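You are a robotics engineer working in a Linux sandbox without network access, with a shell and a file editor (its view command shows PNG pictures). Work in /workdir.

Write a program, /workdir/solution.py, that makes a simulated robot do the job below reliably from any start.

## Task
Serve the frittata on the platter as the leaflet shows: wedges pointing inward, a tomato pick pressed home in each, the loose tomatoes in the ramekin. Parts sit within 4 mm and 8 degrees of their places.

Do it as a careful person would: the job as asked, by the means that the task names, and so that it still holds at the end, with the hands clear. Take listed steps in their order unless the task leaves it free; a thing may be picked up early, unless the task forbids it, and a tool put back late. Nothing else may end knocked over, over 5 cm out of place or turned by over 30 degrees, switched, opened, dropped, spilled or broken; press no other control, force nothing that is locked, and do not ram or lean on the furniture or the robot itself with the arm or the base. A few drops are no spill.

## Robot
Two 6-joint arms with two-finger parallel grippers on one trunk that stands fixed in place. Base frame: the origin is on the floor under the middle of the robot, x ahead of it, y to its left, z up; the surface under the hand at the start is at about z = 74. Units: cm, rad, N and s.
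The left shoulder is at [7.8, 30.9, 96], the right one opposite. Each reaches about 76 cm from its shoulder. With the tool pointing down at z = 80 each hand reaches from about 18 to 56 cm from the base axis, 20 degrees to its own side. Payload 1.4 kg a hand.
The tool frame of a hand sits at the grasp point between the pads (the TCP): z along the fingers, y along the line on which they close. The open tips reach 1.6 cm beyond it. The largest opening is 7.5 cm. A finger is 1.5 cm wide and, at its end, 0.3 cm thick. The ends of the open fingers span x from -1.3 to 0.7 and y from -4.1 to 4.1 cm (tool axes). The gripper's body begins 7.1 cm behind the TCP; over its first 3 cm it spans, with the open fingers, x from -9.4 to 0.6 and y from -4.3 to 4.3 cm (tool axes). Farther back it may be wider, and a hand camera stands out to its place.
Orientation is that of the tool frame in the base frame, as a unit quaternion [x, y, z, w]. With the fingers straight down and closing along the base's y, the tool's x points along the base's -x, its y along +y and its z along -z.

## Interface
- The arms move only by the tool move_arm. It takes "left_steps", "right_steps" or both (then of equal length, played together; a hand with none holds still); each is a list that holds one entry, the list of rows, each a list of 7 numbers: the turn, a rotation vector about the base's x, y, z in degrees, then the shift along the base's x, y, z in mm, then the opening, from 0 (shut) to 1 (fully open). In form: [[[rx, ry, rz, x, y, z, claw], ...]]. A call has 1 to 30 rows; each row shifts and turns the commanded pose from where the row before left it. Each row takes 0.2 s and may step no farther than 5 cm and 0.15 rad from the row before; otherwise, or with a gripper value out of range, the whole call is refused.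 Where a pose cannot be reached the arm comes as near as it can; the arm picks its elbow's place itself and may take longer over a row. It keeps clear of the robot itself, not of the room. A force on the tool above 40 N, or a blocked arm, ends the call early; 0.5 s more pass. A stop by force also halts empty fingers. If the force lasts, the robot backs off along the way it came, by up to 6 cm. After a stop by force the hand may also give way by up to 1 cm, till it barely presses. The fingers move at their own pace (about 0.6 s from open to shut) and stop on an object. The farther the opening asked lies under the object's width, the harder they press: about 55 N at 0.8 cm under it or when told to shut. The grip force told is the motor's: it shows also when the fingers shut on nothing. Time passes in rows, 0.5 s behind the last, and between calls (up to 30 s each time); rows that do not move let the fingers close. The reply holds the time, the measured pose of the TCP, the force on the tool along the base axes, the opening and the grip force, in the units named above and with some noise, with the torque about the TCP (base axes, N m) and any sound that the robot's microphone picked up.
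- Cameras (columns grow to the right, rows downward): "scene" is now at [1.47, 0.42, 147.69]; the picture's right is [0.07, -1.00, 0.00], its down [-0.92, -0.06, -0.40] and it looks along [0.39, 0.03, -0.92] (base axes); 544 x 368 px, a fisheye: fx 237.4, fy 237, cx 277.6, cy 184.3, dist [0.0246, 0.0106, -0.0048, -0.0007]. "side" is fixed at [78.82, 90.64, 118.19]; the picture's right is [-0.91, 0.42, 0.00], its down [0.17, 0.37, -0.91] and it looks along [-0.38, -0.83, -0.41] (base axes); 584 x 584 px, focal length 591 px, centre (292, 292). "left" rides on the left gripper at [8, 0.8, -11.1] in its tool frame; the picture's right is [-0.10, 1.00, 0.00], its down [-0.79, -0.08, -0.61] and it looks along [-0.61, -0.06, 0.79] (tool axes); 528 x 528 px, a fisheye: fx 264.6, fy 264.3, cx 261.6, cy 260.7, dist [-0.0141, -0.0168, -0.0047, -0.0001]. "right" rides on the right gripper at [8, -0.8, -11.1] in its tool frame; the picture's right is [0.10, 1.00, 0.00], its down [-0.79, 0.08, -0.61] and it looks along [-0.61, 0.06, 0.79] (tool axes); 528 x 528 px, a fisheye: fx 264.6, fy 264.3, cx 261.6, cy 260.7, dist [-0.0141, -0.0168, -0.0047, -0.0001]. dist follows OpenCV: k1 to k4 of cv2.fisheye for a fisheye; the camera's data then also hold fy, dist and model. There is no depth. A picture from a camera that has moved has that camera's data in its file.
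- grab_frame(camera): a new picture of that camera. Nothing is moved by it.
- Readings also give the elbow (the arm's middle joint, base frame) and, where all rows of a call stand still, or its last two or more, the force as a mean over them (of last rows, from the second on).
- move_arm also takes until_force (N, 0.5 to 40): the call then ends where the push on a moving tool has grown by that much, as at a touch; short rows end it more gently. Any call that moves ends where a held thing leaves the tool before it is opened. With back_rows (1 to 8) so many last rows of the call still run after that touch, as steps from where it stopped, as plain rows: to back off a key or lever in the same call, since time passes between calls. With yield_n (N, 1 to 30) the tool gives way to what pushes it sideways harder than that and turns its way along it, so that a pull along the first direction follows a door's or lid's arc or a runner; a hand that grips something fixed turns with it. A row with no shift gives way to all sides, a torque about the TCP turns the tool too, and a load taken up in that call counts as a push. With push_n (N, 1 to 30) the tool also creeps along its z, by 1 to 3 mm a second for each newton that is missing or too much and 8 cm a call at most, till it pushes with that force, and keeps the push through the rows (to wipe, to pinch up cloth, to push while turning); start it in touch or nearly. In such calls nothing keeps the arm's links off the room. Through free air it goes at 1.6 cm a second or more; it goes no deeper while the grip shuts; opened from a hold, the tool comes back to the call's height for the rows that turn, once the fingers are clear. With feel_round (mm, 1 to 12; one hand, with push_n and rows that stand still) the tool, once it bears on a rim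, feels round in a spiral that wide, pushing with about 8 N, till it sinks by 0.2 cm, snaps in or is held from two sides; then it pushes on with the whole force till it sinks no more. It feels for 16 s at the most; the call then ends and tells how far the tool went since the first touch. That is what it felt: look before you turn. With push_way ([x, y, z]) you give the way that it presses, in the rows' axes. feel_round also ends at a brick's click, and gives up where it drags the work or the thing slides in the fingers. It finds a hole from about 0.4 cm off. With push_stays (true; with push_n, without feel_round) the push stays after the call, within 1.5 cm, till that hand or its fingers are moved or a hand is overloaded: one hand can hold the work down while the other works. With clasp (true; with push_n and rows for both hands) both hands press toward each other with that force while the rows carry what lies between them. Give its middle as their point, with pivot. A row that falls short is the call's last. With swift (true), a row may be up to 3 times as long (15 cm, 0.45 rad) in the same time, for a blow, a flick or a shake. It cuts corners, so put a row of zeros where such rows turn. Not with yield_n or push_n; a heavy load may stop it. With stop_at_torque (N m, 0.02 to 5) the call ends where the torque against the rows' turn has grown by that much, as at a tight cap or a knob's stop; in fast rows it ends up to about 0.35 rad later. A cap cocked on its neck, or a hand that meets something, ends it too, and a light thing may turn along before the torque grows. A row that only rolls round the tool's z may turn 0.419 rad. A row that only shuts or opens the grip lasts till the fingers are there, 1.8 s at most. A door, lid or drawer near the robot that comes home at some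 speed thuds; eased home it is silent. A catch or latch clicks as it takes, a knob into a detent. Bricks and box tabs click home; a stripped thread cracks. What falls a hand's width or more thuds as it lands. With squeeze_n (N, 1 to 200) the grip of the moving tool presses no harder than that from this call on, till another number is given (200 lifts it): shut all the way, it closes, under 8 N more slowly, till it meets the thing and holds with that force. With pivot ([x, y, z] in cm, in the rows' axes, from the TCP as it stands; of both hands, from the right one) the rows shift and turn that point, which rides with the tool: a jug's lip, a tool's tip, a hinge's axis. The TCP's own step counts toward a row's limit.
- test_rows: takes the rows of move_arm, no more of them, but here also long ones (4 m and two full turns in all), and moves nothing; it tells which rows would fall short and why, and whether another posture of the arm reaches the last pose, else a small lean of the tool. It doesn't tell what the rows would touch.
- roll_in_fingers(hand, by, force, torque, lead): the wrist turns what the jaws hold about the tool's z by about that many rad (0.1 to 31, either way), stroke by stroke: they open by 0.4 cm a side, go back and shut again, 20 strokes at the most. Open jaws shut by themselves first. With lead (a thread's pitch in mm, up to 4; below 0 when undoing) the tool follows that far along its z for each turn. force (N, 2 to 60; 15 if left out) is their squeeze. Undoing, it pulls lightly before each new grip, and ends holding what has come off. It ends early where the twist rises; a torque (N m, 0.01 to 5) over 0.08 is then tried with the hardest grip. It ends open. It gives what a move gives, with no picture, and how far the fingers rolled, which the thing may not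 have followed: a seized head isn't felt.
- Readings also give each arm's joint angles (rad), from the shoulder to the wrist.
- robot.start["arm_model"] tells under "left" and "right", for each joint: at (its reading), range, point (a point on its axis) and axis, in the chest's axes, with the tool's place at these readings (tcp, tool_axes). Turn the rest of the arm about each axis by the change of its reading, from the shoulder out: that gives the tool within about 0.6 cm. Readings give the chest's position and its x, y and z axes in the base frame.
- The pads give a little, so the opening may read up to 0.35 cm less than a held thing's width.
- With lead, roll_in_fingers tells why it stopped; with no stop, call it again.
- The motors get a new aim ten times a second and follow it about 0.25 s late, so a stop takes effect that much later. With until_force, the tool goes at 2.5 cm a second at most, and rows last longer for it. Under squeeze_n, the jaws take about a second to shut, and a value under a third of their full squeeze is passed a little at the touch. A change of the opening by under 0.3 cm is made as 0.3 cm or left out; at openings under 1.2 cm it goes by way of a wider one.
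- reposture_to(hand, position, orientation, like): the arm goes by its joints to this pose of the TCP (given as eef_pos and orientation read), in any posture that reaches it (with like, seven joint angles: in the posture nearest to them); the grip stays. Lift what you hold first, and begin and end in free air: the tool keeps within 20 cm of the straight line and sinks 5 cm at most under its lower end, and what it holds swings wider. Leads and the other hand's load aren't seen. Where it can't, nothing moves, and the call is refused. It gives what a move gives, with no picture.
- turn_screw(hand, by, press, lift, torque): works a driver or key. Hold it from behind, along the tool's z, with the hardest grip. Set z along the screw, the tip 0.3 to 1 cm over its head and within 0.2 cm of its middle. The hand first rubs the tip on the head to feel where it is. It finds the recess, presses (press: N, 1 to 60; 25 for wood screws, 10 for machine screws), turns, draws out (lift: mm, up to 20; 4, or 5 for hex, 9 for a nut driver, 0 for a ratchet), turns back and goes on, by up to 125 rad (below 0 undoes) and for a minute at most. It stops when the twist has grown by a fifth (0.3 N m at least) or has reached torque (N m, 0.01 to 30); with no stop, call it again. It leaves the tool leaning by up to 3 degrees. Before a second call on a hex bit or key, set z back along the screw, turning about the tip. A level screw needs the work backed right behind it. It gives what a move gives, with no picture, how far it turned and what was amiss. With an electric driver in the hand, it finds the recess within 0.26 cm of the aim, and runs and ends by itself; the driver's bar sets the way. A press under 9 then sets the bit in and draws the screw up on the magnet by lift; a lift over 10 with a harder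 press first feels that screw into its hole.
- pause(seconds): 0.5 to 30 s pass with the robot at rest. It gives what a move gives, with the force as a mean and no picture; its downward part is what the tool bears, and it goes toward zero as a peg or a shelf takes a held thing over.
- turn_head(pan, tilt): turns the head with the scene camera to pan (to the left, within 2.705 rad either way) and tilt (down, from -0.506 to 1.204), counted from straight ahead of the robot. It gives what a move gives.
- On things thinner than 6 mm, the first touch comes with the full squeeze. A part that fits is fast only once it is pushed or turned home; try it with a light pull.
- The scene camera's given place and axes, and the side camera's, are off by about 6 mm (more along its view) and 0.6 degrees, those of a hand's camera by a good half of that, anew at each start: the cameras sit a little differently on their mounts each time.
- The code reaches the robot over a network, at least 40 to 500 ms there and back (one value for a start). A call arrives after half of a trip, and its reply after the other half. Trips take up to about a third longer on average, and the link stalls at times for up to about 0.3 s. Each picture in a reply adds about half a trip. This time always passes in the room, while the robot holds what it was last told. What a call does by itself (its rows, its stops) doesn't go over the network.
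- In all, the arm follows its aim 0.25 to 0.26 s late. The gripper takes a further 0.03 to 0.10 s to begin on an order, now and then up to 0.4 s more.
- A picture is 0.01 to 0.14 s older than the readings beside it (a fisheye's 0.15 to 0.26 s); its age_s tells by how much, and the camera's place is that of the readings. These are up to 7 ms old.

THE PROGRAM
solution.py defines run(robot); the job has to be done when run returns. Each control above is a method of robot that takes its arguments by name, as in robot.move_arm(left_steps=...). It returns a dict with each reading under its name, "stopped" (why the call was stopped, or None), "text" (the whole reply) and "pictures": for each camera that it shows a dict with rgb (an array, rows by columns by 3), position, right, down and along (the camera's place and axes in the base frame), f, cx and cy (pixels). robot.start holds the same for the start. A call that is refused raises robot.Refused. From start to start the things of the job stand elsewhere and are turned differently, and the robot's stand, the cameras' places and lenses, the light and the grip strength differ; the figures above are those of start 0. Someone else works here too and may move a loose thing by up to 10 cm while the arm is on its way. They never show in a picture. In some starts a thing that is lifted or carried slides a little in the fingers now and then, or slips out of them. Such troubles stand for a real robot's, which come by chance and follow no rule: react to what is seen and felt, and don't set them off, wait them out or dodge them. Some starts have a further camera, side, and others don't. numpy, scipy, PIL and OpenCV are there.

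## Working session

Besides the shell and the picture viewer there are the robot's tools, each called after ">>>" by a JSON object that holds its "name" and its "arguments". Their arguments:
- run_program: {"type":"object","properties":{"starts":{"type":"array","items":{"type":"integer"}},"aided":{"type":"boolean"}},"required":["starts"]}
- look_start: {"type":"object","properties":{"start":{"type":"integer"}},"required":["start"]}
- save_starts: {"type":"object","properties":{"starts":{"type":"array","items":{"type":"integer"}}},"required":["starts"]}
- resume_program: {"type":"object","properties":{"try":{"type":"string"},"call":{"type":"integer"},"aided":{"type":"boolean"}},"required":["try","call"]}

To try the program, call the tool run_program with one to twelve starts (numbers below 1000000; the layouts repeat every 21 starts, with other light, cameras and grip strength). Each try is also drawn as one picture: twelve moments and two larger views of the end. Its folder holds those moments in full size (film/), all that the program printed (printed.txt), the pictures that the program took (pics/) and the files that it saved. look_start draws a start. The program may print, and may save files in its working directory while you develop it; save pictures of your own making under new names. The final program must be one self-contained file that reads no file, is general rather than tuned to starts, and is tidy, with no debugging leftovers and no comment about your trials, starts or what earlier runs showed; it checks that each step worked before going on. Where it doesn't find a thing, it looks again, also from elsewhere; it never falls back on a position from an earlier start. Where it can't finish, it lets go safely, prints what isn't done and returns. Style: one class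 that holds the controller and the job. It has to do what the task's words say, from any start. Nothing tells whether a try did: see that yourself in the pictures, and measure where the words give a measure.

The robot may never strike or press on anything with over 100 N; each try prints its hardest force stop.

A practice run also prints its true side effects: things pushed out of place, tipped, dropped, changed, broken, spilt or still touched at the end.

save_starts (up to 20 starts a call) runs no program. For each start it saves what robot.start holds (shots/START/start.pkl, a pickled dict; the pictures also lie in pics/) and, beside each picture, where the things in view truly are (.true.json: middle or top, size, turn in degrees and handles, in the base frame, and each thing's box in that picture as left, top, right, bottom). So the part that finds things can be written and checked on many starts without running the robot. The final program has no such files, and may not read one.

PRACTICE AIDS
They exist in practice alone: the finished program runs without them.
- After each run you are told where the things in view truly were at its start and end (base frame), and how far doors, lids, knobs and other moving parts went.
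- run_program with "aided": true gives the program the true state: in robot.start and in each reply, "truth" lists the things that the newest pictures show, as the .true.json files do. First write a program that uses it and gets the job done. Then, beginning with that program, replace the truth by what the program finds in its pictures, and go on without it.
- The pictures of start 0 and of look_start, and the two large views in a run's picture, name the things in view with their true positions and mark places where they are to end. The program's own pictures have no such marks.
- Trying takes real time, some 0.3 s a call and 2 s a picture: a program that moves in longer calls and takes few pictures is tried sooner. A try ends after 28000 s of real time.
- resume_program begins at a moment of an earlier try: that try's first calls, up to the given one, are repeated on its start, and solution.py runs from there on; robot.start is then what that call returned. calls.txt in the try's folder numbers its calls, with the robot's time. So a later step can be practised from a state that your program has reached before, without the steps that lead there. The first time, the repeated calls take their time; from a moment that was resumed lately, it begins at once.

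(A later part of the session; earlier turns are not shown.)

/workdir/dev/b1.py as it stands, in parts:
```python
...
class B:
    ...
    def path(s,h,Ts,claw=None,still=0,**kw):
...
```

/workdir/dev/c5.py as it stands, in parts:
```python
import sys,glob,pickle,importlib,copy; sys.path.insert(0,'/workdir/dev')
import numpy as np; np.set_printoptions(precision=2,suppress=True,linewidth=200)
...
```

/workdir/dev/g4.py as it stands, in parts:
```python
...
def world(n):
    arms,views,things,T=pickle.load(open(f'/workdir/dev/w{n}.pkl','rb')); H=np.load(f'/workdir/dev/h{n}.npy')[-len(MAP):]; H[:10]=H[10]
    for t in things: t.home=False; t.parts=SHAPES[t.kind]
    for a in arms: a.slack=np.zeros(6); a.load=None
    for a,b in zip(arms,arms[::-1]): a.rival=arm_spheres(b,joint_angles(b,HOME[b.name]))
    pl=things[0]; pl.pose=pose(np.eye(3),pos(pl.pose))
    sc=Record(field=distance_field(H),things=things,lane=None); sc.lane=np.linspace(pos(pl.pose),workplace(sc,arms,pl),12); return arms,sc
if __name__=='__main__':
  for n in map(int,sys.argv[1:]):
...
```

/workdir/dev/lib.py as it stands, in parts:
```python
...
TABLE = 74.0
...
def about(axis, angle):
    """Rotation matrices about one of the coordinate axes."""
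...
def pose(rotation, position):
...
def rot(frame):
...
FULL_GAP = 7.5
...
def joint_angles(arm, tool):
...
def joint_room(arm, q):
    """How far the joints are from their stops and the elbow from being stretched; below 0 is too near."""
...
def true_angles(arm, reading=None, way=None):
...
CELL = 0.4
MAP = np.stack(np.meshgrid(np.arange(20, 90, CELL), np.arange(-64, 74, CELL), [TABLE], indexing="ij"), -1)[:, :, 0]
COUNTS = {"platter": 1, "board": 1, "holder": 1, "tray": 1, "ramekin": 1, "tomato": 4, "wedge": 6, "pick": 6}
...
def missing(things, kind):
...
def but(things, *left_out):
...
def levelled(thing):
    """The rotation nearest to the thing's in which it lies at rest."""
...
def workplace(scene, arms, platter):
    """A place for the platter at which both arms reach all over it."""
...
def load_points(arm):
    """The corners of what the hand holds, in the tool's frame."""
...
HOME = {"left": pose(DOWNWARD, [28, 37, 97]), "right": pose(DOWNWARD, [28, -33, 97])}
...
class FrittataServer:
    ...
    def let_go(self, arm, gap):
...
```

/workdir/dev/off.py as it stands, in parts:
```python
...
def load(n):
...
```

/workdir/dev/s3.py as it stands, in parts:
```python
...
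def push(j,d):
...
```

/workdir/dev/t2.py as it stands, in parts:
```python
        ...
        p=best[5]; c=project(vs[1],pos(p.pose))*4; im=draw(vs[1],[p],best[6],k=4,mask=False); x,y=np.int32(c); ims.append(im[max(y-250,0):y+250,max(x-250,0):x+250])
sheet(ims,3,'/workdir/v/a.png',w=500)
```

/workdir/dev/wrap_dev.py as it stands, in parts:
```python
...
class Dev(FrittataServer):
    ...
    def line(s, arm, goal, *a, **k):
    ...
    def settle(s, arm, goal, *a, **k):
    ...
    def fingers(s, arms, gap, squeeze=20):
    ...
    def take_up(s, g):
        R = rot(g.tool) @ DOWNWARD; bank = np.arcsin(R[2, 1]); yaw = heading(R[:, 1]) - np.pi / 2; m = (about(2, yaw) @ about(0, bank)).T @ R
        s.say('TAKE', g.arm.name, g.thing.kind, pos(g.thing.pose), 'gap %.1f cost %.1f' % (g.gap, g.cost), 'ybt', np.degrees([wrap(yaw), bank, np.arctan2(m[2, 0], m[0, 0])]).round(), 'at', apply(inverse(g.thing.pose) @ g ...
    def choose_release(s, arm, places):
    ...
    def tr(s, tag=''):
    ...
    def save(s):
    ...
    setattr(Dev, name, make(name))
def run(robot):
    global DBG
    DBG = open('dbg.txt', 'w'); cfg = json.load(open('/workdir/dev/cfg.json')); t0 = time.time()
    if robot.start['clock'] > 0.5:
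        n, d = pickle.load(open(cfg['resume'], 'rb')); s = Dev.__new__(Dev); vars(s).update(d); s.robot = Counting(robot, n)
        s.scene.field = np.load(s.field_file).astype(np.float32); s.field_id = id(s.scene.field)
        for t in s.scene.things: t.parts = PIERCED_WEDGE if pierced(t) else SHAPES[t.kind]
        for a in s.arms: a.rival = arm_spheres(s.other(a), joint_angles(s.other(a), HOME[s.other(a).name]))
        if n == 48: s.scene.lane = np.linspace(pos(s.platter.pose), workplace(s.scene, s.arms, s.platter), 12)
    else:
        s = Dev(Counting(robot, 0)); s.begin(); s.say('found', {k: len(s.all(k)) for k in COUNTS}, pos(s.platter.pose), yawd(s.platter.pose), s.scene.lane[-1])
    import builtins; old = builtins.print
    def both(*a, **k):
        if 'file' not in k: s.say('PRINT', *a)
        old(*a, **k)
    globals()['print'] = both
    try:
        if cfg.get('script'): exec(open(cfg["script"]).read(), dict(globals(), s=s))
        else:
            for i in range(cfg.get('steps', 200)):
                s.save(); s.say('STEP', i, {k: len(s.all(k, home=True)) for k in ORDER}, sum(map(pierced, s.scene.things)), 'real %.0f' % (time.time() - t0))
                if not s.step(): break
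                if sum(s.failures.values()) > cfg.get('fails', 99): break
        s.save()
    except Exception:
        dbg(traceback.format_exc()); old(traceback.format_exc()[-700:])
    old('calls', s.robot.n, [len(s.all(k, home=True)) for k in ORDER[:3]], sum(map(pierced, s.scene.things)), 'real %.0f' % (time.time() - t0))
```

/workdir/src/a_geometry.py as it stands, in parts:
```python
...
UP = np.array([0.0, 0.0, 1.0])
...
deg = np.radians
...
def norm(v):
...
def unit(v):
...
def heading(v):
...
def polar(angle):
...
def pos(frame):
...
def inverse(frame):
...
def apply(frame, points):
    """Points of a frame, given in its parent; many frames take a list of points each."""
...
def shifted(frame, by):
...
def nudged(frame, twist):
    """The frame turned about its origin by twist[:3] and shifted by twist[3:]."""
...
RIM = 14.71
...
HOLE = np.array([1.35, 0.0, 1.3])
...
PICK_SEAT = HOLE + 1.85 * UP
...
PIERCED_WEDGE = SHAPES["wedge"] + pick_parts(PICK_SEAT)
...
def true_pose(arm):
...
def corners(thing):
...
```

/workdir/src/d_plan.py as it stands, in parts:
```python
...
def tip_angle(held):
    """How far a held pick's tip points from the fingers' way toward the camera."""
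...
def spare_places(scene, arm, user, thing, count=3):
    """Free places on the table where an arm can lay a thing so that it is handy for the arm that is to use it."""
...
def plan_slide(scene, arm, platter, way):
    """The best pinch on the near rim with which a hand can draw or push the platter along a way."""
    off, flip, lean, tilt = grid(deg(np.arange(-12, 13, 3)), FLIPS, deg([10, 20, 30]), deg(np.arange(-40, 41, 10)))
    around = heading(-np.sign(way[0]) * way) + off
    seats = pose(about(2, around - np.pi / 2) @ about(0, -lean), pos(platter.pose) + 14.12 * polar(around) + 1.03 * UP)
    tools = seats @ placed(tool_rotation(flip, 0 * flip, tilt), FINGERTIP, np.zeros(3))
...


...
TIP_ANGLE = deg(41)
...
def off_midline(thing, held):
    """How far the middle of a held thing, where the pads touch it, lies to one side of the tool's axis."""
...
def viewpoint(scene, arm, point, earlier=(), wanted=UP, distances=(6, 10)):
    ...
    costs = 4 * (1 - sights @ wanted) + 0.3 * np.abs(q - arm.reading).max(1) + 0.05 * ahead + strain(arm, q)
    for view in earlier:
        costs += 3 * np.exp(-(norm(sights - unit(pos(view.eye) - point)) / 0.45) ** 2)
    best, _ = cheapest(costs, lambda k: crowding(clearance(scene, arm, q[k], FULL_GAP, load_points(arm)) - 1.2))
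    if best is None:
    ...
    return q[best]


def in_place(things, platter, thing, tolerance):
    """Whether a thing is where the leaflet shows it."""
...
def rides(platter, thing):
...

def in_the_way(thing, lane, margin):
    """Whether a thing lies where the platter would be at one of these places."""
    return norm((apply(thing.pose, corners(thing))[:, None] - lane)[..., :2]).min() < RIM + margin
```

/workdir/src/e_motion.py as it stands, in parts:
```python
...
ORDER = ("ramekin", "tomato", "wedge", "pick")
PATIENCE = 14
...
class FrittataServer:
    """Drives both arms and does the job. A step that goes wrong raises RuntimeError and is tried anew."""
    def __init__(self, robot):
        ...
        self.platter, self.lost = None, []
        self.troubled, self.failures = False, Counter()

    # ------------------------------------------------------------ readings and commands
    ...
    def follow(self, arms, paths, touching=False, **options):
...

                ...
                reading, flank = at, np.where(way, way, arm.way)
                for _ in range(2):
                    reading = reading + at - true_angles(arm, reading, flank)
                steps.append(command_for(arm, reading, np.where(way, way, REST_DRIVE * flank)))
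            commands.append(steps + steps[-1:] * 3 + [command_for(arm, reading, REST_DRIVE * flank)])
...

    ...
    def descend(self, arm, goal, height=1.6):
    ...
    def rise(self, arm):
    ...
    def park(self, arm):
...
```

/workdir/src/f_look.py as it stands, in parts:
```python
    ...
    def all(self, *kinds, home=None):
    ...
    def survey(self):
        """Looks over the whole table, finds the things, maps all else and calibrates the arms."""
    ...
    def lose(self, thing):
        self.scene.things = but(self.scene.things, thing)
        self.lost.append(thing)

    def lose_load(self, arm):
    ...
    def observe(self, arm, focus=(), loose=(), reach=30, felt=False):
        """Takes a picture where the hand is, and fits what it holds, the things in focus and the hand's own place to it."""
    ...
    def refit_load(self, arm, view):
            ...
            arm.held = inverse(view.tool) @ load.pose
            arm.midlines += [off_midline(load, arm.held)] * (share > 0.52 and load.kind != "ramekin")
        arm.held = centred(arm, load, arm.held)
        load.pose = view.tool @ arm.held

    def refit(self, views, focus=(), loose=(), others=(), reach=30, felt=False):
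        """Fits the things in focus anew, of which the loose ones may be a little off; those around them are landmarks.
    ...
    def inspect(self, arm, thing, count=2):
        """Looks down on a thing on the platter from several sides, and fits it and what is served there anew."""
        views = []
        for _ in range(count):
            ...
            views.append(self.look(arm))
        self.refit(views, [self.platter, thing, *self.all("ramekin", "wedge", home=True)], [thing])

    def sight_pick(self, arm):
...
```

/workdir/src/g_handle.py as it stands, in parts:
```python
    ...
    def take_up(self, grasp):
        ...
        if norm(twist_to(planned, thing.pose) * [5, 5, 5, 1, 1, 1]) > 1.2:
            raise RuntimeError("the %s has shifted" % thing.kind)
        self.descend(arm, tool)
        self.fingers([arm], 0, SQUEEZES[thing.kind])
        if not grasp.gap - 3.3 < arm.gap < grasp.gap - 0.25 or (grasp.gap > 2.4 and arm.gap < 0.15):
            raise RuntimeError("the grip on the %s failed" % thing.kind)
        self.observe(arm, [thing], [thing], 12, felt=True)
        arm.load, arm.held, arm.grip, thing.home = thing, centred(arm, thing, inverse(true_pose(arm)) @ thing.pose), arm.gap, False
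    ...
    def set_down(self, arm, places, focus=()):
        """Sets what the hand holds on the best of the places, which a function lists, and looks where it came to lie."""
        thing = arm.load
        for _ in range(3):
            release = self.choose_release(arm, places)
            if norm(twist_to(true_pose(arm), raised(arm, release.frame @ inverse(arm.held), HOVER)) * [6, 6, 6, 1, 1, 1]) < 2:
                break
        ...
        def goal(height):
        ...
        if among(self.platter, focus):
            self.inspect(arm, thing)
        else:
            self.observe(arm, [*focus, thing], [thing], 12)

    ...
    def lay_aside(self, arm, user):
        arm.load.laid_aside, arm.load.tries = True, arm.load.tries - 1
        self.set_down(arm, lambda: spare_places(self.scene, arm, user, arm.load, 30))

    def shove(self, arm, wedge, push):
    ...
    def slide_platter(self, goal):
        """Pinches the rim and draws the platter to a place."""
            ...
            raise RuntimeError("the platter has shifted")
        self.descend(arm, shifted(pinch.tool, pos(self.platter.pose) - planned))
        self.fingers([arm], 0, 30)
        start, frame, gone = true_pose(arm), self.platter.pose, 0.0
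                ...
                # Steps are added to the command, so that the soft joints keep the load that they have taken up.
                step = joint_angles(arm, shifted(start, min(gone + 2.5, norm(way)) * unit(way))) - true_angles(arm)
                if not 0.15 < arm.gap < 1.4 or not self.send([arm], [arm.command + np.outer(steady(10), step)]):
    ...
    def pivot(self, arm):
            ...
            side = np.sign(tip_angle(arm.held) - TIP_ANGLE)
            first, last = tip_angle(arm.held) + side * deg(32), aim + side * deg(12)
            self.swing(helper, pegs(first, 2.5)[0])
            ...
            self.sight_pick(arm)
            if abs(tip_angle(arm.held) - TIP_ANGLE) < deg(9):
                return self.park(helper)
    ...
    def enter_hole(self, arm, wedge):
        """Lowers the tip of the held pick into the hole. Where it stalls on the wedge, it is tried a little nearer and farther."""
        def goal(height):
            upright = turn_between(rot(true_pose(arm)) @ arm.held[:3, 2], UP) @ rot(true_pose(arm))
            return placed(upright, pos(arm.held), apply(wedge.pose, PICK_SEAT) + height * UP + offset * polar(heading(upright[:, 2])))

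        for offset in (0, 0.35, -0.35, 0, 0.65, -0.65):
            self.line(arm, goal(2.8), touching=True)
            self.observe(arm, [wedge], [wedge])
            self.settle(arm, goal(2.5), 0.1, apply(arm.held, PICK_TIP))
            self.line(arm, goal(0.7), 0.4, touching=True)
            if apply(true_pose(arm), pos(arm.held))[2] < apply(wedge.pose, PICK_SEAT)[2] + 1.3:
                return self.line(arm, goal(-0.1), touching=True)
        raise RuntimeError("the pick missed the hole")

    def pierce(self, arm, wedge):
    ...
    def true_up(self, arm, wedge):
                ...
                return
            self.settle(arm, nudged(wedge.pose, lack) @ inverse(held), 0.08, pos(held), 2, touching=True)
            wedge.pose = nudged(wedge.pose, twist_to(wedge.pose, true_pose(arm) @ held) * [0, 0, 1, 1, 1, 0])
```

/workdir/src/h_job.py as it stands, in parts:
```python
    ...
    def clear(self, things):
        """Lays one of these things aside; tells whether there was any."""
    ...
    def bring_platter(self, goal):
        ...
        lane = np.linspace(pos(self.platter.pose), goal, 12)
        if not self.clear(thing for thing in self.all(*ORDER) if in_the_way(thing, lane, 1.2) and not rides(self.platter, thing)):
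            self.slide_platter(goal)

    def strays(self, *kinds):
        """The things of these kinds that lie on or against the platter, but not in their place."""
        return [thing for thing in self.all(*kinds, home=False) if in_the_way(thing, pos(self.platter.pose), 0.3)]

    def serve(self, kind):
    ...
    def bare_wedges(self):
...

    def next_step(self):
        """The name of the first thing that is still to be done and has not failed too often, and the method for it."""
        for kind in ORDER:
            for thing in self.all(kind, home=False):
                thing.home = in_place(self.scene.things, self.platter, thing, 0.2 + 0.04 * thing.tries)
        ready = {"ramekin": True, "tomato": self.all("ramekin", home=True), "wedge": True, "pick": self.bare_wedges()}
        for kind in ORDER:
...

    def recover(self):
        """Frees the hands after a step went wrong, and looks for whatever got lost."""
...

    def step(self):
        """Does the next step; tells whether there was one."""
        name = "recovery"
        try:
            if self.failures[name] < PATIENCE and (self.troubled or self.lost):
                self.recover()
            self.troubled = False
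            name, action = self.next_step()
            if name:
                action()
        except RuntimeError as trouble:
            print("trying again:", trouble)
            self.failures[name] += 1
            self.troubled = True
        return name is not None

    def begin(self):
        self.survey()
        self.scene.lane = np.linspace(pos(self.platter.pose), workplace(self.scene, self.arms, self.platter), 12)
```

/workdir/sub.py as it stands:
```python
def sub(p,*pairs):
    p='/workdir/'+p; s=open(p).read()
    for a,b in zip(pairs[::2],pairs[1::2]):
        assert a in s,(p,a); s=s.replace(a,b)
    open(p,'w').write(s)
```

```bash
cd /workdir && cp -r src src_bak5 && cat > /tmp/e1.py <<'EOF'
import sys; sys.path.insert(0,'/workdir')
from sub import sub
sub('src/f_look.py',
'''            arm.midlines += [off_midline(load, arm.held)] * (share > 0.52 and load.kind != "ramekin")
''','''            if share > 0.52 and load.kind != "ramekin":
                arm.midlines.append(off_midline(load, arm.held))
''',
'''        """Looks down on a thing on the platter from several sides, and fits it and what is served there anew."""
''','''        """Looks down on a thing from several sides and fits it anew; on the platter also all that is served there."""
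''',
'''        self.refit(views, [self.platter, thing, *self.all("ramekin", "wedge", home=True)], [thing])
''','''        served = [self.platter, *self.all("ramekin", "wedge", home=True)] if rides(self.platter, thing) else []
        self.refit(views, [*served, thing], [thing])
''')
sub('src/d_plan.py',
'''def in_the_way(thing, lane, margin):
    """Whether a thing lies where the platter would be at one of these places."""
    return norm((apply(thing.pose, corners(thing))[:, None] - lane)[..., :2]).min() < RIM + margin
''','''def rim_gap(thing, places):
    """How near the platter's rim comes to a thing if the platter is at these places."""
    return norm((apply(thing.pose, corners(thing))[:, None] - places)[..., :2]).min() - RIM


def in_the_way(thing, lane):
    return rim_gap(thing, lane[-1]) < 1.2 or rim_gap(thing, lane) < min(rim_gap(thing, lane[0]) - 1, 0.5)
''',
'''    for view in earlier:
        costs += 3''','''    costs[pos(tools)[:, 2] - point[2] < 0.6 * distances[0]] = np.inf
    for view in earlier:
        costs += 3''',
'''14.12 * polar(around) + 1.03 * UP)''','''14.12 * polar(around) + 1.03 * UP)''')
sub('src/h_job.py',
'''        if not self.clear(thing for thing in self.all(*ORDER) if in_the_way(thing, lane, 1.2) and not rides(self.platter, thing)):
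            self.slide_platter(goal)
''','''        beside = [thing for thing in self.all(*ORDER) if not rides(self.platter, thing)]
        if not self.clear(thing for thing in beside if in_the_way(thing, lane)):
            self.slide_platter(goal)
            for thing in beside:
                if rim_gap(thing, lane) < 0.3:
                    self.lose(thing)
''',
'''if in_the_way(thing, pos(self.platter.pose), 0.3)]''','''if rim_gap(thing, pos(self.platter.pose)) < 0.3]''',
'''        for kind in ORDER:
            for thing in self.all(kind, home=False):
                thing.home = in_place(self.scene.things, self.platter, thing, 0.2 + 0.04 * thing.tries)
''','''        self.take_stock()
''',
'''    def next_step(self):
''','''    def take_stock(self):
        """Marks what is in its place; a thing is set anew for less than would undo that mark."""
        for pick, wedge in itertools.product(self.all("pick"), self.all("wedge")):
            if norm(pos(pick.pose) - apply(wedge.pose, PICK_SEAT)) < 0.3:
                self.scene.things, wedge.parts = but(self.scene.things, pick), PIERCED_WEDGE
        for kind in ORDER:
            for thing in self.all(kind):
                thing.home = in_place(self.scene.things, self.platter, thing, 0.2 + 0.04 * thing.tries + 0.12 * thing.home)

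    def next_step(self):
''')
sub('src/g_handle.py',
'''            raise RuntimeError("the %s has shifted" % thing.kind)
''','''            self.inspect(arm, thing)
            raise RuntimeError("the %s has shifted" % thing.kind)
''',
'''            raise RuntimeError("the grip on the %s failed" % thing.kind)
''','''            self.fingers([arm], grasp.gap)
            self.rise(arm)
            self.lose(thing)
            raise RuntimeError("the grip on the %s failed" % thing.kind)
''',
'''        self.scene.things = but(self.scene.things, thing)
        self.rise(arm)
''','''        self.scene.things, thing.origin = but(self.scene.things, thing), thing.pose
        self.rise(arm)
''',
'''        arm.load.laid_aside, arm.load.tries = True, arm.load.tries - 1
        self.set_down(arm, lambda: spare_places(self.scene, arm, user, arm.load, 30))
''','''        """Lays what the hand holds where it is handy for the arm that is to use it, or else where it was."""
        def places():
            spare = spare_places(self.scene, arm, user, arm.load, 30)
            return Record(frames=np.vstack([spare.frames, [arm.load.origin]]), costs=np.r_[spare.costs, 60])

        arm.load.laid_aside, arm.load.tries = True, arm.load.tries - 1
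        self.set_down(arm, places)
''',
'''        self.descend(arm, shifted(pinch.tool, pos(self.platter.pose) - planned))
''','''        self.descend(arm, shifted(pinch.tool, pos(self.platter.pose) - planned - 0.15 * UP))
''',
'''shifted(start, min(gone + 2.5, norm(way)) * unit(way)))''','''shifted(start, min(gone + 2.5, norm(way)) * unit(way) - 0.2 * UP))''',
'''aim + side * deg(12)''','''aim + side * deg(6)''',
'''            if abs(tip_angle(arm.held) - TIP_ANGLE) < deg(9):''','''            if abs(tip_angle(arm.held) - TIP_ANGLE) < deg(10):''',
'''        """Lowers the tip of the held pick into the hole. Where it stalls on the wedge, it is tried a little nearer and farther."""
''','''        """Lowers the tip of the held pick into the hole.

        Where it stalls, it is tried a little nearer and farther. The hole's funnel draws the wedge toward
        a tip that is off, which tells where to aim.
        """
''',
'''apply(wedge.pose, PICK_SEAT) + height * UP + offset * polar(heading(upright[:, 2])))

        for offset in (0, 0.35, -0.35, 0, 0.65, -0.65):
            self.line(arm, goal(2.8), touching=True)
            self.observe(arm, [wedge], [wedge])
''','''apply(wedge.pose, PICK_SEAT) + height * UP + aim + offset * polar(heading(upright[:, 2])))

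        aim = np.zeros(3)
        for offset in (0, -0.2, 0.3, -0.5, 0.6, -0.2, 0.2):
            hole = apply(wedge.pose, HOLE)
            self.line(arm, goal(2.8), touching=True)
            self.observe(arm, [wedge], [wedge])
            aim = np.clip(aim + bool(offset) * (hole - apply(wedge.pose, HOLE)) * [1, 1, 0], -0.4, 0.4)
''',
'''                return self.line(arm, goal(-0.1), touching=True)
        raise''','''                return self.line(arm, goal(-0.1), touching=True)
            self.line(arm, shifted(true_pose(arm), 1.5 * UP), touching=True)
        raise''',
'''        for _ in range(3):
            self.observe(arm, [wedge], [wedge], 12, felt=True)
''','''        for _ in range(2):
            self.observe(arm, [wedge], [wedge], 12, felt=True)
''',
'''< 0.16:
                return
            self.settle(arm, nudged(wedge.pose, lack) @ inverse(held), 0.08,''','''< 0.18:
                return
            self.settle(arm, shifted(nudged(wedge.pose, lack), -0.15 * UP) @ inverse(held), 0.1,''')
sub('dev/wrap_dev.py',
'''        for a in s.arms: a.rival =''','''        for a in s.arms: a.midlines = getattr(a, 'midlines', [0.0])
        for a in s.arms: a.rival =''')
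EOF
python /tmp/e1.py && ./mk.sh dev && cat dev/c5.py; sed -n 318,345p src/a_geometry.py; ./lg.sh 033_start18 | grep -n "snap\|press" | head -30
```

```text
2225 solution.py
import sys,glob,pickle,importlib,copy; sys.path.insert(0,'/workdir/dev')
import numpy as np; np.set_printoptions(precision=2,suppress=True,linewidth=200)
libs=[importlib.import_module(n) for n in ('lib_old','lib')]
E=[[],[]]
for run in sys.argv[1:]:
  for f in sorted(glob.glob(f'/workdir/runs/{run}/obs/*.pkl')):
    st,name,pic,T=pickle.load(open(f,'rb')); arm=st['arms'][name=='right']
    if not arm.load or arm.load.kind!='wedge': continue
    pl=[u for u in T if 'platter' in u['name']]; out=[]
    for k,m in enumerate(libs):
        s0=copy.deepcopy(st); s=m.FrittataServer.__new__(m.FrittataServer); s.arms=s0['arms']; s.left,s.right=s.arms; s.platter=s0['platter']; s.lost=[]
        s.scene=m.Record(things=s0['things']); a=s.arms[name=='right']; a.midlines=[0.05]
        s.look=lambda a: m.make_view(pic,a,s.other(a))
        try: v=s.observe(a,s0['focus'],s0['loose'])
        except RuntimeError: continue
        P=v.tool@a.held; u=min((u for u in T if 'wedge' in u['name']),key=lambda u:m.norm(np.array(u['centre'])-m.pos(P)))
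        if not pl: continue
        e=(m.pos(P)-m.pos(s.platter.pose)-(np.array(u['centre'])-pl[0]['centre']+[0,0,.8]))@m.rot(P); E[k].append(e); out.append('%s %s m%.2f/%d'%(m.pos(a.held),e,a.load.match,a.load.due))
    print(f[-8:-4],' | '.join(out))
for e in E: print(np.sqrt((np.array(e)**2).mean(0)),np.abs(e).max(0))
SHAPES = {
    "platter": [dish(13.85, 0.2, RIM, 1.63, "white", 120), dish(3.72, FLOOR, 3.72, 1.3, None, 32)],
    "board": [slab(23.6, 22.6, 1.2, 2.0, "brown")],
    "holder": [slab(8.8, 15.0, 2.5, 0.6, "brown")],
    "tray": [slab(4.8, 21.8, 0.6, 1.6, "white")],
    "ramekin": [dish(3.5, 0.07, 4.3, 3.34, "blue", 48)],
    "tomato": [ball(1.17, "red")],
    "wedge": [convex([(x, side * y, z) for i, z in ((1, -1.24), (0, -1.15), (0, 1.18), (1, 1.27))
                      for x, y in WEDGE_OUTLINE[i] for side in (1, -1)], "egg")],
    "pick": pick_parts(0.0),
}
PIERCED_WEDGE = SHAPES["wedge"] + pick_parts(PICK_SEAT)
# Hollow things as lines in their section (radius, height, radius, height, half thickness).
SECTIONS = {"platter": [(0, 0.4, 13.5, 0.4, 0.35), (13.8, 0.3, 14.35, 1.2, 0.38), (3.88, 0.4, 3.88, 1.0, 0.2)],
            "ramekin": [(0, 0.2, 3.2, 0.2, 0.2), (3.2, 0.2, 4.1, 3.2, 0.2)]}

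# A finger from its tip backward: z, front edge, back edge, thickness.
FINGER = np.array([[1.6, 0.55, 0.0, 0.3], [0.9, 0.62, -0.7, 0.38], [0.0, 0.7, -1.7, 0.5], [-0.8, 0.75, -2.55, 0.7],
                   [-2.0, 0.8, -3.9, 1.25], [-3.5, 0.9, -5.5, 1.95], [-5.0, 1.0, -8.5, 2.6], [-6.5, 1.0, -9.0, 2.6]])
FINGER_PARTS = [(side, convex([[x, side * y, z] for z, front, back, thick in rows for x in (front, back) for y in (0, thick)]))
                for side in (1, -1) for rows in (FINGER[:4], FINGER[3:6], FINGER[5:] * [1, 1, 0.6, 1])]
FINGER_EDGES = np.array([[np.interp(-z, -FINGER[:, 0], FINGER[:, i]), 0, z] for i in (1, 2) for z in np.arange(1.6, -2.5, -0.1)])
PALM_PARTS = [prism([(-9.4, -4.5), (-9.4, 4.5), (0.9, 4.5), (0.9, -4.5)], -10, -6.5), prism(ring(3.2, 0, 12)[:, :2] - [4.4, 0], -20, -8)]


def hand_spheres():
    """The hand as rows of x, y, z, radius, and the side to which each one moves as the fingers open."""
    rows = []
327:[492 1166s] press [2.3, 2.2, 4.0] [50.89 5.89 78.97]
328:[493 1168s] press [1.3, 1.3, 7.7] [50.83 5.8 78.68]
329: TEXT 494 heard: snap
330:[494 1170s] press [3.3, 3.2, 12.7] [50.73 5.65 78.38]
362:[547 1306s] press [1.2, 2.3, 2.8] [42.35 11.75 79.05]
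363: TEXT 548 heard: snap
364:[548 1307s] press [0.8, 1.4, 8.0] [42.25 11.66 78.69]
399:[607 1442s] press [0.8, -0.1, 2.3] [50.64 -4.35 78.96]
400:[608 1444s] press [-0.6, -0.2, 7.9] [50.56 -4.44 78.72]
401: TEXT 609 heard: snap
402:[609 1446s] press [1.5, 1.3, 12.9] [50.37 -4.6 78.4]
462:[699 1658s] press [0.2, 0.4, 4.2] [33.19 6.84 79.1]
463:[700 1660s] press [-0.2, 0.7, 6.9] [33.17 6.73 78.93]
464:[701 1662s] press [1.8, 1.7, 12.3] [33.03 6.58 78.76]
465:[702 1664s] press [0.5, 1.8, 17.4] [32.94 6.48 78.62]
466:[703 1666s] press [0.4, 2.0, 19.9] [32.73 6.27 78.34]
467: TEXT 704 heard: snap
468:[704 1668s] press [0.8, 1.8, 24.3] [32.45 6.28 77.99]
497:[748 1777s] press [0.5, -0.1, 3.1] [40.86 -9.26 79.03]
498:[749 1779s] press [1.1, 1.0, 7.6] [40.84 -9.4 78.82]
499: TEXT 750 heard: snap
500:[750 1780s] press [0.2, 1.0, 11.4] [40.63 -9.54 78.61]
574:[854 2026s] press [-1.8, 0.1, 3.9] [32.74 -2.9 79.08]
575:[855 2028s] press [-0.1, 1.7, 7.0] [32.68 -3.01 78.94]
576:[856 2030s] press [-0.1, 1.5, 11.2] [32.59 -3.11 78.78]
577: TEXT 857 heard: snap
578:[857 2032s] press [-1.0, 1.3, 14.7] [32.51 -3.2 78.66]
```

```bash
cd /workdir && cat > /tmp/e2.py <<'EOF'
import sys; sys.path.insert(0,'/workdir')
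from sub import sub
sub('src/f_look.py',
'''home=True)] if rides(self.platter, thing) else []
        self.refit(views, [*served, thing], [thing])
''','''home=True)]
        self.refit(views, [thing, *served] if rim_gap(thing, pos(self.platter.pose)) < 0 else [thing], [thing])
''')
sub('src/e_motion.py',
'''        self.troubled, self.failures = False, Counter()
''','''        self.troubled, self.checked, self.failures, self.searches = False, False, Counter(), Counter()
''')
s=open('/workdir/src/h_job.py').read()
i=s.index('    def next_step(self):'); j=s.index('    def recover(self):')
s=s[:i]+'''    def search(self, kind):
        self.searches[kind] += 1
        self.survey()

    def check(self):
        self.inspect(self.right, self.platter, 3)
        self.checked = True

    def next_step(self):
        """The name of the first thing that is still to be done and has not failed too often, and the method for it."""
        self.take_stock()
        ready = {"ramekin": True, "tomato": self.all("ramekin", home=True), "wedge": True, "pick": self.bare_wedges()}
        for kind in ORDER:
            if ready[kind] and self.failures[kind] < PATIENCE:
                if self.all(kind, home=False):
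                    return kind, lambda: self.serve(kind)
                if missing(self.scene.things, kind) and self.searches[kind] < 2:
                    return kind, lambda: self.search(kind)
        return (None, None) if self.checked or self.failures["check"] >= PATIENCE else ("check", self.check)

'''+s[j:]
i=s.index('    def step(self):')
s=s[:i]+'''    def step(self):
        """Does the next step; tells whether there was one."""
        name = "recovery"
        try:
            if self.failures[name] < PATIENCE and (self.troubled or self.lost):
                self.recover()
            self.troubled = False
            name, action = (None, None) if any(arm.load for arm in self.arms) else self.next_step()
            if name:
                self.checked = False
                action()
        except (RuntimeError, ValueError, self.robot.Refused) as trouble:
            print("trying again:", trouble)
            self.failures[name] += 1
            self.troubled = True
        return name is not None

    def begin(self):
        self.survey()
        self.scene.lane = np.linspace(pos(self.platter.pose), workplace(self.scene, self.arms, self.platter), 12)

    def withdraw(self, arm):
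        """Lowers and lets go of whatever the hand still holds, and takes the hand away."""
        try:
            if arm.load:
                height = apply(true_pose(arm), load_points(arm))[:, 2].min() - TABLE
                self.line(arm, shifted(true_pose(arm), -height * UP), touching=True)
                self.let_go(arm, arm.gap + 1.5)
            self.park(arm)
        except (RuntimeError, self.robot.Refused) as trouble:
            print("the %s hand is not clear: %s" % (arm.name, trouble))

    def report(self):
        served = Counter(thing.kind for thing in self.all(*ORDER, home=True))
        served["pick"] = sum(map(pierced, self.scene.things))
        undone = ["%s (%d of %d)" % (kind, COUNTS[kind] - served[kind], COUNTS[kind]) for kind in ORDER if served[kind] < COUNTS[kind]]
        print("not in place: " + ", ".join(undone) if undone else "the frittata is served")

    def do_job(self):
        try:
            self.begin()
            while self.step():
                pass
        except (RuntimeError, self.robot.Refused) as trouble:
            print("giving up:", trouble)
        for arm in self.arms:
            self.withdraw(arm)
        self.report()
'''
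open('/workdir/src/h_job.py','w').write(s)
open('/workdir/src/z_run.py','w').write('''

def run(robot):
    FrittataServer(robot).do_job()
''')
sub('dev/wrap_dev.py',
'''                if sum(s.failures.values()) > cfg.get('fails', 99): break
''','''                if sum(s.failures.values()) > cfg.get('fails', 99): break
            s.save(); [s.withdraw(a) for a in s.arms]; s.report(); s.tr('end')
''',
'''        s.scene.field = np.load''','''        s.checked = False; s.searches = getattr(s, 'searches', Counter())
        s.scene.field = np.load''')
EOF
python /tmp/e2.py && ./mk.sh dev && cd dev && cat off.py | head -40 && (python g4.py 0 1 2 3 4 5 6 7 8 9 > /tmp/g4a.txt & python g4.py 10 11 12 13 14 15 16 17 18 19 > /tmp/g4b.txt; wait; cat /tmp/g4a.txt /tmp/g4b.txt)
```

```text
2267 solution.py
import sys,glob,pickle,json,time,copy; sys.path.insert(0,'/workdir'); sys.path.insert(0,'/workdir/dev')
from lib import *
from tl import sheet
np.set_printoptions(precision=2,suppress=True,linewidth=200)
def load(n):
    f=sorted(glob.glob(f'/workdir/runs/01[2-5]_start{n}/log.pkl'))[-1]; D=pickle.load(open(f,'rb'))
    arms=[read_arm(D['start'],h) for h in HANDS]; views=[]; truth=[]
    for d in D['log']:
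        for a,st in zip(arms,d['arms']): vars(a).update({k:st[k] for k in('seat','reading','way','gap')})
        i=HANDS.index(d['hand']); views.append(make_view(d['pic'],arms[i],arms[1-i])); truth+=d.get('truth') or []
    for f in glob.glob(f'/workdir/shots/{n}/pics/*.true.json'): truth+=json.load(open(f))['things']
    T=[]
    for t in truth:
        if not any(norm(np.array(t['centre'])-u['centre'])<1 and t['name']==u['name'] for u in T): T.append(t)
    return D,arms,views,T
def gam(rgb): return (255*(np.clip(rgb[...,::-1],0,255)/255.)**.75).astype(np.uint8)
def ortho(views,z=0,res=.15,med=True,box=(16,90,-64,70)):
    P=np.stack(np.meshgrid(np.arange(box[1],box[0],-res),np.arange(box[3],box[2],-res),[TABLE+z],indexing='ij'),-1)[:,:,0]; S=0;W=1e-9
    for v in views:
        px,seen=in_sight(v,P); d=P-pos(v.eye); w=(seen*(-d[...,2]/norm(d)**3*1e3)**2)[...,None]; S=S+w*sample(v.rgb,px); W=W+w
    return gam(S/W)
def draw(v,things=(),sight=(),k=2,mask=True):
    im=cv2.resize(gam(v.rgb),None,fx=k,fy=k,interpolation=cv2.INTER_CUBIC)
    if mask:
        m=cv2.resize((v.depth<1e3).astype(np.uint8),im.shape[1::-1],interpolation=0); im[cv2.morphologyEx(m,cv2.MORPH_GRADIENT,np.ones((2,2)))>0]=(255,0,255)
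    for part,T in parts_of(things):
        P,_=outline(part,apply(inverse(T),pos(v.eye))); cv2.polylines(im,[np.int32((project(v,apply(T,P)).clip(-2000,2000)*k-.5)*16)],True,(255,255,0),1,cv2.LINE_AA,4)
    for *_,s in sight:
        if s.view is v:
            for g,st,e in zip(s.pixels,s.strength,misses(s)[0]): cv2.circle(im,tuple(np.int32((g*k-.5)*16)),20,(0,255,0) if st>.08 and abs(e)<1.2 else (0,0,255),-1,cv2.LINE_AA,4)
    return im

def topview(views,things,z=1.9,res=.12,box=(16,86,-60,56)):
    im=ortho(views,z,res,box=box)
    for t in things:
        for part in SHAPES[t.kind]:
            P=apply(t.pose,part.points); uv=np.c_[(box[3]-P[:,1]),(box[1]-P[:,0])]/res; cv2.polylines(im,[cv2.convexHull(np.int32(uv*16))],True,(255,255,0) if t.pose[2,2]>.98 or t.kind!='wedge' else (0,0,255),1,cv2.LINE_AA,4)
        cv2.putText(im,'%.2f'%t.match,(int((box[3]-t.pose[1,3])/res)+8,int((box[1]-t.pose[0,3])/res)-8),0,.4,(255,0,0),1,cv2.LINE_AA)
    return im
0 r0.0 w-/S1.0 w-/S0.6 w-/S0.2 w1.0 w-/S0.5 w0.6 p0.3 t0.0 t0.0 p0.7 t0.1 p5.5/S-(67,-40) p0.1 t0.5 p1.7 p-/S10.9(75,-31)
1 r1.2 w1.8 w-/S2.1 w0.7 w-/S-/P2.6 w-/S0.6 w-/S0.6 p0.1 t0.0 t0.0 t0.0 p0.1 t0.0 p2.0 p0.4 p2.0 p-/S4.8
2 r1.2 w0.9 w-/S0.1 w0.9 w0.9 w-/S-/P1.9 w1.3 p1.0 t0.0 t0.0 t0.0 t0.1 p0.3 p0.9 p2.2 p5.1/S6.5 p2.2
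3 r0.0 w0.7 w-/S0.2 w-/S0.3 w-/S0.6 w0.9 w0.9 t0.0 p0.1 t0.0 p-/S3.7 t0.0 p0.7 p0.2 t0.1 p0.1 p1.5
4 r1.6 w-/S0.2 t0.0 t0.0 t0.0 t0.1 p0.8 p0.1 p-/S5.7 p0.1 p5.5/S6.6 w0.8 w-/S0.7 w-/S-/P1.7 w2.0 w1.4 p5.9/S5.4
5 r2.0 w-/S0.6 w1.0 w1.2 w-/S0.6 w-/S0.6 t0.2 t0.0 t0.3 p0.1 p0.1 p0.1 p0.3 t0.0 p3.5 p2.8 w1.7
6 r0.0 w-/S0.6 w-/S0.5 w5.7/S5.2 t0.0 t0.0 p-/S3.9 t0.1 p0.1 p2.9 p0.1 p6.6/S3.9 w0.4 w2.5 w-/S0.5 t0.4 p-/S-(78,-29)
7 r1.3 w0.2 w-/S-/P4.8 w1.4 w-/S0.6 w-/S0.6 t0.0 t0.0 p2.6 p0.3 t0.0 t0.0 p0.1 p3.5 p0.1 p1.5 w-/S1.9
8 r0.0 w3.7 w-/S0.6 w-/S0.1 w-/S0.6 w2.5 w-/S0.5 t1.9 t0.1 t0.0 p0.1 p3.0 p0.8 p0.1 t0.1 p0.1 p0.2
9 r0.0 w1.5 w0.2 w-/S0.6 w0.2 w-/S1.5 t0.3 t0.0 t0.0 t0.0 p-/S4.3 p-/S5.1 p3.1 p-/S-(60,-31) p-/S4.0 p-/S4.8 w-/S0.9
10 t0.5 t0.0 t0.1 p3.8 p-/S-(52,-16) p2.7 p0.1 p2.5 p0.4 r8.6/S7.6 w0.7 w-/S0.5 w0.4 w1.3 w-/S4.7 w0.8 t0.0
11 r0.0 w0.2 w0.2 w-/S0.5 w-/S-/P3.5 w-/S0.2 w1.7 t0.0 t0.2 t0.0 p3.6 t0.1 p-/S-(49,-19) p-/S6.0 p2.3 p1.4 p1.5
12 r0.2 w-/S0.2 w-/S0.6 w2.6 w2.8 w-/S-/P-(73,27) w-/S3.3 t0.0 t0.0 t0.1 t1.5 p3.5 p0.2 p0.1 p2.7 p-/S3.4 p2.9
13 r0.0 w-/S0.5 t0.0 p6.4/S5.1 t0.0 p-/S4.1 t0.1 t0.0 p1.8 p0.1 p-/S-(49,-17) p-/S13.8(79,-30) w7.8/S7.8 w1.1 w1.8 w-/S0.6 w0.6
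14 r0.0 w2.4 w0.5 w-/S0.0 w-/S0.5 w14.4/S15.1(69,14) w7.3/S0.7 t0.0 t0.0 p-/S4.1 t0.0 p-/S3.5 p2.9 p0.6 p-/S-(78,-35) t0.0 p0.1
15 r0.0 w-/S0.2 w4.2 w-/S0.6 w-/S-/P3.8 w-/S0.6 t0.0 t0.0 t0.0 p0.6 p-/S9.2(69,-38) p0.3 p0.1 p1.2 w0.2 t0.0
16 r0.0 w-/S0.9 w0.4 w3.7 w-/S-/P4.0 w-/S1.0 w1.8 t0.3 t0.0 p0.2 p0.2 t0.1 p0.4 p0.1 p0.1 p0.4 t1.6
17 r0.0 w2.8 w0.5 w-/S0.2 w0.2 w6.6/S2.6 w-/S0.5 t0.0 t0.0 p-/S-(53,-45) p-/S5.9 t1.9 t0.0 p0.1 p0.1 p2.1 p0.2
18 r0.0 w1.2 w0.6 w-/S0.5 w-/S0.6 w1.1 w0.7 t0.0 t0.0 t0.0 p0.6 p1.1 p3.4 p0.4 p-/S3.9 t4.5 p0.1
19 r2.5 w0.2 w1.8 w0.5 t0.0 t0.0 t0.0 t0.0 p-/S4.9 p0.5 p0.1 p0.1 w1.6 w0.2 w-/S0.2 p1.9 p0.2
```

```bash
cd /workdir/dev && cat > sym.py <<'EOF'
from g4 import *
import lib
class Sym(FrittataServer):
    """perfect execution, no vision"""
    def __init__(s, n, verbose=0):
        arms, s.scene = world(n); s.arms = arms; s.left, s.right = arms; s.platter = s.scene.things[0]; s.lost = []; s.v = verbose; s.log = []
        s.troubled, s.checked, s.failures, s.searches = False, False, Counter(), Counter(dict.fromkeys(ORDER, 9))
        s.robot = Record(Refused=KeyError); s.reply = dict(text='snap', stopped=None); s.rows = s.calls = 0; s.turns = 0
        for t in s.scene.things: t.tries = 0; t.laid_aside = False
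        for a in arms:
            a.way = np.zeros(6); a.claw = 1; a.gap = 7.5; a.midlines = [0]; s.put(a, joint_angles(a, HOME[a.name])); a.command = a.reading
    def put(s, a, q):
        r = q
        for _ in range(4): r = r + q - true_angles(a, r, a.way)
        a.reading = a.command = r
    def say(s, *a):
        s.log.append(' '.join(map(str, a)))
        if s.v: print(*a, flush=True)
    def follow(s, arms, paths, touching=False, **k):
        for a, p in zip(arms, paths):
            p = np.array(p); s.calls += 1; s.rows += len(p) + 4
            if joint_room(a, p).min() < -0.1 : s.say('LIMIT', a.name, joint_room(a, p).min().round(2), sys._getframe(2).f_code.co_name)
            s.put(a, p[-1])
            if a.claw * FULL_GAP > 0 and not a.load: a.gap = a.claw * FULL_GAP
    def send(s, arms, commands, **k):
        for a, c in zip(arms, commands): a.reading = a.command = np.array(c)[-1]
        return True
    def relax(s, arms): pass
    def fingers(s, arms, gap, squeeze=20):
        for a in arms: a.claw = gap / FULL_GAP; a.gap = gap or (a.gap if a.load else s.width)
    def take_up(s, g):
        s.width = {'ramekin': .4, 'tomato': 2.3, 'pick': 2.3 if g.gap > 2.4 else .25, 'wedge': g.gap - 1.8}[g.thing.kind]
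        s.say('TAKE', g.arm.name[0], g.thing.kind, pos(g.thing.pose).round(), 'gap %.1f cost %.1f' % (g.gap, g.cost)); super().take_up(g)
    def slide_platter(s, goal): s.width = .5; s.say('SLIDE', goal); super().slide_platter(goal)
    def look(s, arm): t = true_pose(arm); return Record(tool=t, eye=t @ arm.seat, arm=arm)
    def observe(s, arm, *a, **k):
        if arm.load: arm.load.pose = true_pose(arm) @ arm.held
    def refit(s, *a, **k): pass
    def pivot(s, arm): s.turns = 0; super().pivot(arm)
    def sight_pick(s, arm):
        if s.turns: arm.held = pose(about(1, deg(45) - tip_angle(arm.held)) @ rot(arm.held), pos(arm.held))
        s.turns += 1
    def press(s, arm, f): return True
    def seek(s, t): s.say('SEEK', t.kind, pos(t.pose).round()); s.scene.things.append(t); t.tries = 0; t.laid_aside = False; t.pose = pose(levelled(t), pos(t.pose))
    def lay_aside(s, arm, user): t = arm.load; super().lay_aside(arm, user); s.say('ASIDE', t.kind, pos(t.pose).round())
    def shove(s, arm, w, push): s.say('SHOVE', pos(w.pose).round(), '%.1f' % push.cost); super().shove(arm, w, push)
lib.hole_depth = lambda views, face, others: -abs(face.pose[0, 2])
if __name__ == '__main__':
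    v = sys.argv[1] == 'v'
    for n in map(int, sys.argv[1 + v:]):
        t0 = time.time(); s = Sym(n, v); lib.print = lambda *a: s.say('PRINT', *a); k = 0
        while s.step() and k < 90: k += 1
        s.report()
        keep = [l for l in s.log if not l.startswith(('TAKE', 'ASIDE', 'SLIDE')) or (l.startswith('TAKE') and float(l.split()[-1]) > 6)]
        print(n, 'steps', k, 'asides', sum(l.startswith('ASIDE') for l in s.log), 'rows', s.rows, '%.0fs' % (time.time() - t0), dict(Counter(keep)), flush=True)
        pickle.dump(s.scene.things, open(f'/tmp/sym{n}.pkl', 'wb'))
EOF
time python sym.py v 18
```

```text
TAKE r tomato [ 35. -14.  75.] gap 3.9 cost 1.5
ASIDE tomato [ 29. -40.  75.]
TAKE l pick [36. -1. 75.] gap 4.0 cost 1.6
ASIDE pick [27. 26. 75.]
SLIDE [41.5   1.35 74.  ]
TAKE r ramekin [ 69. -23.  74.] gap 2.6 cost 0.0
TAKE r tomato [ 29. -19.  75.] gap 3.9 cost 0.0
TAKE r tomato [ 37. -36.  75.] gap 3.9 cost 0.0
TAKE r tomato [ 76. -24.  75.] gap 3.9 cost 1.3
TAKE r tomato [ 29. -40.  75.] gap 3.9 cost 1.5
TAKE l wedge [35. 19. 75.] gap 5.9 cost 0.9
TAKE l wedge [43. 29. 77.] gap 5.9 cost 0.5
TAKE l wedge [55. 31. 77.] gap 5.9 cost 0.8
TAKE l wedge [61. 22. 76.] gap 5.9 cost 1.4
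TAKE l wedge [45. 41. 77.] gap 5.0 cost 0.2
TAKE l wedge [61. 46. 75.] gap 5.5 cost 1.9
TAKE r pick [ 55. -38.  75.] gap 4.0 cost 0.1
TAKE r pick [ 65. -35.  75.] gap 4.0 cost 1.1
TAKE r pick [ 48. -43.  75.] gap 4.0 cost 0.4
TAKE r pick [ 48. -30.  75.] gap 3.2 cost 2.7
TAKE r pick [27. 26. 75.] gap 3.2 cost 5.6
TAKE r pick [ 27. -27.  75.] gap 4.0 cost 4.3
ASIDE pick [ 35. -40.  75.]
TAKE r pick [ 35. -40.  75.] gap 4.0 cost 0.1
PRINT the frittata is served
18 steps 22 asides 3 rows 3983 40s {'PRINT the frittata is served': 1}
real	0m40.842s
user	1m3.850s
sys	0m0.215s
```

```bash
cd /workdir/dev && export OMP_NUM_THREADS=1 OPENBLAS_NUM_THREADS=1 && (python sym.py 0 1 2 3 4 5 6 7 8 9 > /tmp/g4a.txt 2>&1 & python sym.py 10 11 12 13 14 15 16 17 19 > /tmp/g4b.txt 2>&1; wait; cat /tmp/g4a.txt /tmp/g4b.txt)
```

```text
Still running in the background as job /tmp/bash_jobs.1000/70914cc323f2 (pid 8928).
```

```bash
cat /tmp/g4a.txt /tmp/g4b.txt | cut -c1-900
```

```text
0 steps 23 asides 4 rows 4119 33s {'TAKE r pick [ 75. -31.  75.] gap 4.0 cost 6.3': 1, 'PRINT the frittata is served': 1}
1 steps 23 asides 3 rows 4087 39s {'LIMIT left -0.2 rise': 1, 'LIMIT left -0.19 travel': 1, 'SHOVE [68. 21. 76.] 2.5': 1, 'SEEK wedge [69. 21. 76.]': 1, 'TAKE l wedge [69. 21. 76.] gap 5.9 cost 6.6': 1, 'PRINT trying again: no free way for the left arm': 1, 'PRINT the frittata is served': 1}
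2 steps 24 asides 4 rows 4222 39s {'SHOVE [71. 20. 75.] 1.9': 1, 'SEEK wedge [72. 19. 75.]': 1, 'TAKE l wedge [72. 19. 75.] gap 6.4 cost 6.3': 1, 'PRINT the frittata is served': 1}
3 steps 23 asides 4 rows 4081 28s {'PRINT the frittata is served': 1}
4 steps 22 asides 2 rows 3884 33s {'SHOVE [70. 27. 75.] 1.6': 1, 'SEEK wedge [72. 26. 75.]': 1, 'TAKE l wedge [72. 26. 75.] gap 5.9 cost 6.8': 1, 'TAKE r pick [ 45. -30.  76.] gap 3.2 cost 6.8': 1, 'PRINT the frittata is served': 1}
5 steps 21 asides 2 rows 3773 28s {'SEEK pick [ 53. -14.  76.]': 1, 'PRINT the frittata is served': 1}
6 steps 24 asides 5 rows 4252 35s {'TAKE l wedge [68. 36. 76.] gap 5.9 cost 6.6': 1, 'PRINT trying again: no free way for the left arm': 1, 'TAKE r pick [ 78. -29.  75.] gap 3.2 cost 10.1': 1, 'PRINT the frittata is served': 1}
7 steps 16 asides 1 rows 173 6s {'PRINT trying again: no free way for the right arm': 15, 'PRINT not in place: ramekin (1 of 1), tomato (4 of 4), wedge (6 of 6), pick (6 of 6)': 1}
8 steps 20 asides 1 rows 3635 27s {'PRINT the frittata is served': 1}
9 steps 38 asides 7 rows 3915 91s {'PRINT trying again: no free way for the right arm': 15, 'PRINT not in place: pick (2 of 6)': 1}
10 steps 46 asides 4 rows 3262 152s {'PRINT trying again: no ramekin can be reached': 14, 'PRINT trying again: no free way for the left arm': 1, 'PRINT trying again: no pick can be reached': 14, 'PRINT not in place: ramekin (1 of 1), tomato (4 of 4), pick (1 of 6)': 1}
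11 steps 36 asides 3 rows 3720 189s {'SHOVE [69. 45. 75.] 1.6': 1, 'SEEK wedge [71. 45. 75.]': 1, 'TAKE l wedge [71. 45. 75.] gap 5.9 cost 6.4': 1, 'PRINT trying again: no pick can be reached': 14, 'PRINT not in place: pick (1 of 6)': 1}
12 steps 35 asides 4 rows 3696 40s {'PRINT trying again: no wedge can be reached': 14, 'PRINT not in place: wedge (1 of 6), pick (1 of 6)': 1}
13 steps 24 asides 5 rows 4133 61s {'TAKE l wedge [63. 48. 75.] gap 5.9 cost 7.0': 1, 'TAKE r pick [ 49. -35.  75.] gap 4.0 cost 6.4': 1, 'TAKE l pick [ 49. -17.  75.] gap 1.5 cost 11.7': 1, 'TAKE r pick [ 79. -30.  75.] gap 1.5 cost 12.7': 1, 'PRINT the frittata is served': 1}
14 steps 30 asides 1 rows 184 22s {'PRINT trying again: no free way for the right arm': 28, 'PRINT not in place: ramekin (1 of 1), tomato (4 of 4), wedge (6 of 6), pick (6 of 6)': 1}
15 steps 26 asides 6 rows 4255 33s {'SHOVE [71. 38. 76.] 3.8': 1, 'SEEK wedge [72. 38. 76.]': 1, 'SHOVE [72. 38. 76.] 2.2': 1, 'SEEK wedge [74. 37. 76.]': 1, 'TAKE l wedge [74. 37. 76.] gap 6.4 cost 6.9': 1, 'TAKE r pick [ 69. -38.  75.] gap 3.2 cost 9.2': 1, 'PRINT not in place: pick (1 of 6)': 1}
16 steps 26 asides 5 rows 4558 43s {'SHOVE [33. 48. 75.] 0.1': 1, 'SEEK wedge [35. 46. 74.]': 1, 'SHOVE [68. 26. 76.] 4.0': 1, 'SEEK wedge [70. 26. 76.]': 1, 'TAKE l wedge [70. 26. 76.] gap 4.6 cost 12.2': 1, 'PRINT the frittata is served': 1}
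17 steps 37 asides 5 rows 3899 88s {'LIMIT left -0.11 rise': 1, 'LIMIT left -0.11 travel': 1, 'PRINT trying again: no pick can be reached': 14, 'PRINT not in place: pick (1 of 6)': 1}
19 steps 23 asides 4 rows 4101 31s {'PRINT the frittata is served': 1}
```

```bash
cd /workdir/dev && cat > mp.py <<'EOF'
from g4 import *
def mapimg(n, things=None, k=9, box=(18,88,-62,62)):
    H=np.load(f'/workdir/dev/h{n}.npy')[-len(MAP):]; H[:10]=H[10]
    if things is None: things=world(n)[1].things
    W,Hh=int((box[3]-box[2])*k),int((box[1]-box[0])*k)
    X,Y=np.meshgrid(box[1]-np.arange(Hh)/k,box[3]-np.arange(W)/k,indexing='ij')
    h=ndimage.map_coordinates(H,[(X-MAP[0,0,0])/CELL,(Y-MAP[0,0,1])/CELL],order=0,mode='nearest')
    im=cv2.applyColorMap(np.uint8(np.clip(h/16,0,1)*255),cv2.COLORMAP_JET); im[h==0]=235
    uv=lambda P: np.c_[(box[3]-P[:,1]),(box[1]-P[:,0])]*k
    for t in things:
        for part in t.parts:
            cv2.polylines(im,[cv2.convexHull(np.int32(uv(apply(t.pose,part.points))*16))],True,{'red':(0,0,255),'green':(0,160,0),'egg':(0,150,200),'blue':(255,0,0)}.get(part.tint,(60,60,60)),1,cv2.LINE_AA,4)
    for x in range(20,90,10): cv2.putText(im,str(x),(2,int((box[1]-x)*k)),0,.4,(0,0,0))
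    for y in range(-60,61,10): cv2.putText(im,str(y),(int((box[3]-y)*k)-8,Hh-3),0,.4,(0,0,0))
    cv2.putText(im,'L%d'%n,(30,22),0,.8,(255,0,255),2); return im
if __name__=='__main__':
    ims=[mapimg(int(n),k=7) for n in sys.argv[1:]]
    if len(ims)%2: ims.append(ims[0]*0)
    cv2.imwrite('/workdir/v/a.png',np.vstack([np.hstack(ims[i:i+2]) for i in range(0,len(ims),2)]))
EOF
python mp.py 7 9 10 11 14 17
```

```text
(no output)
```

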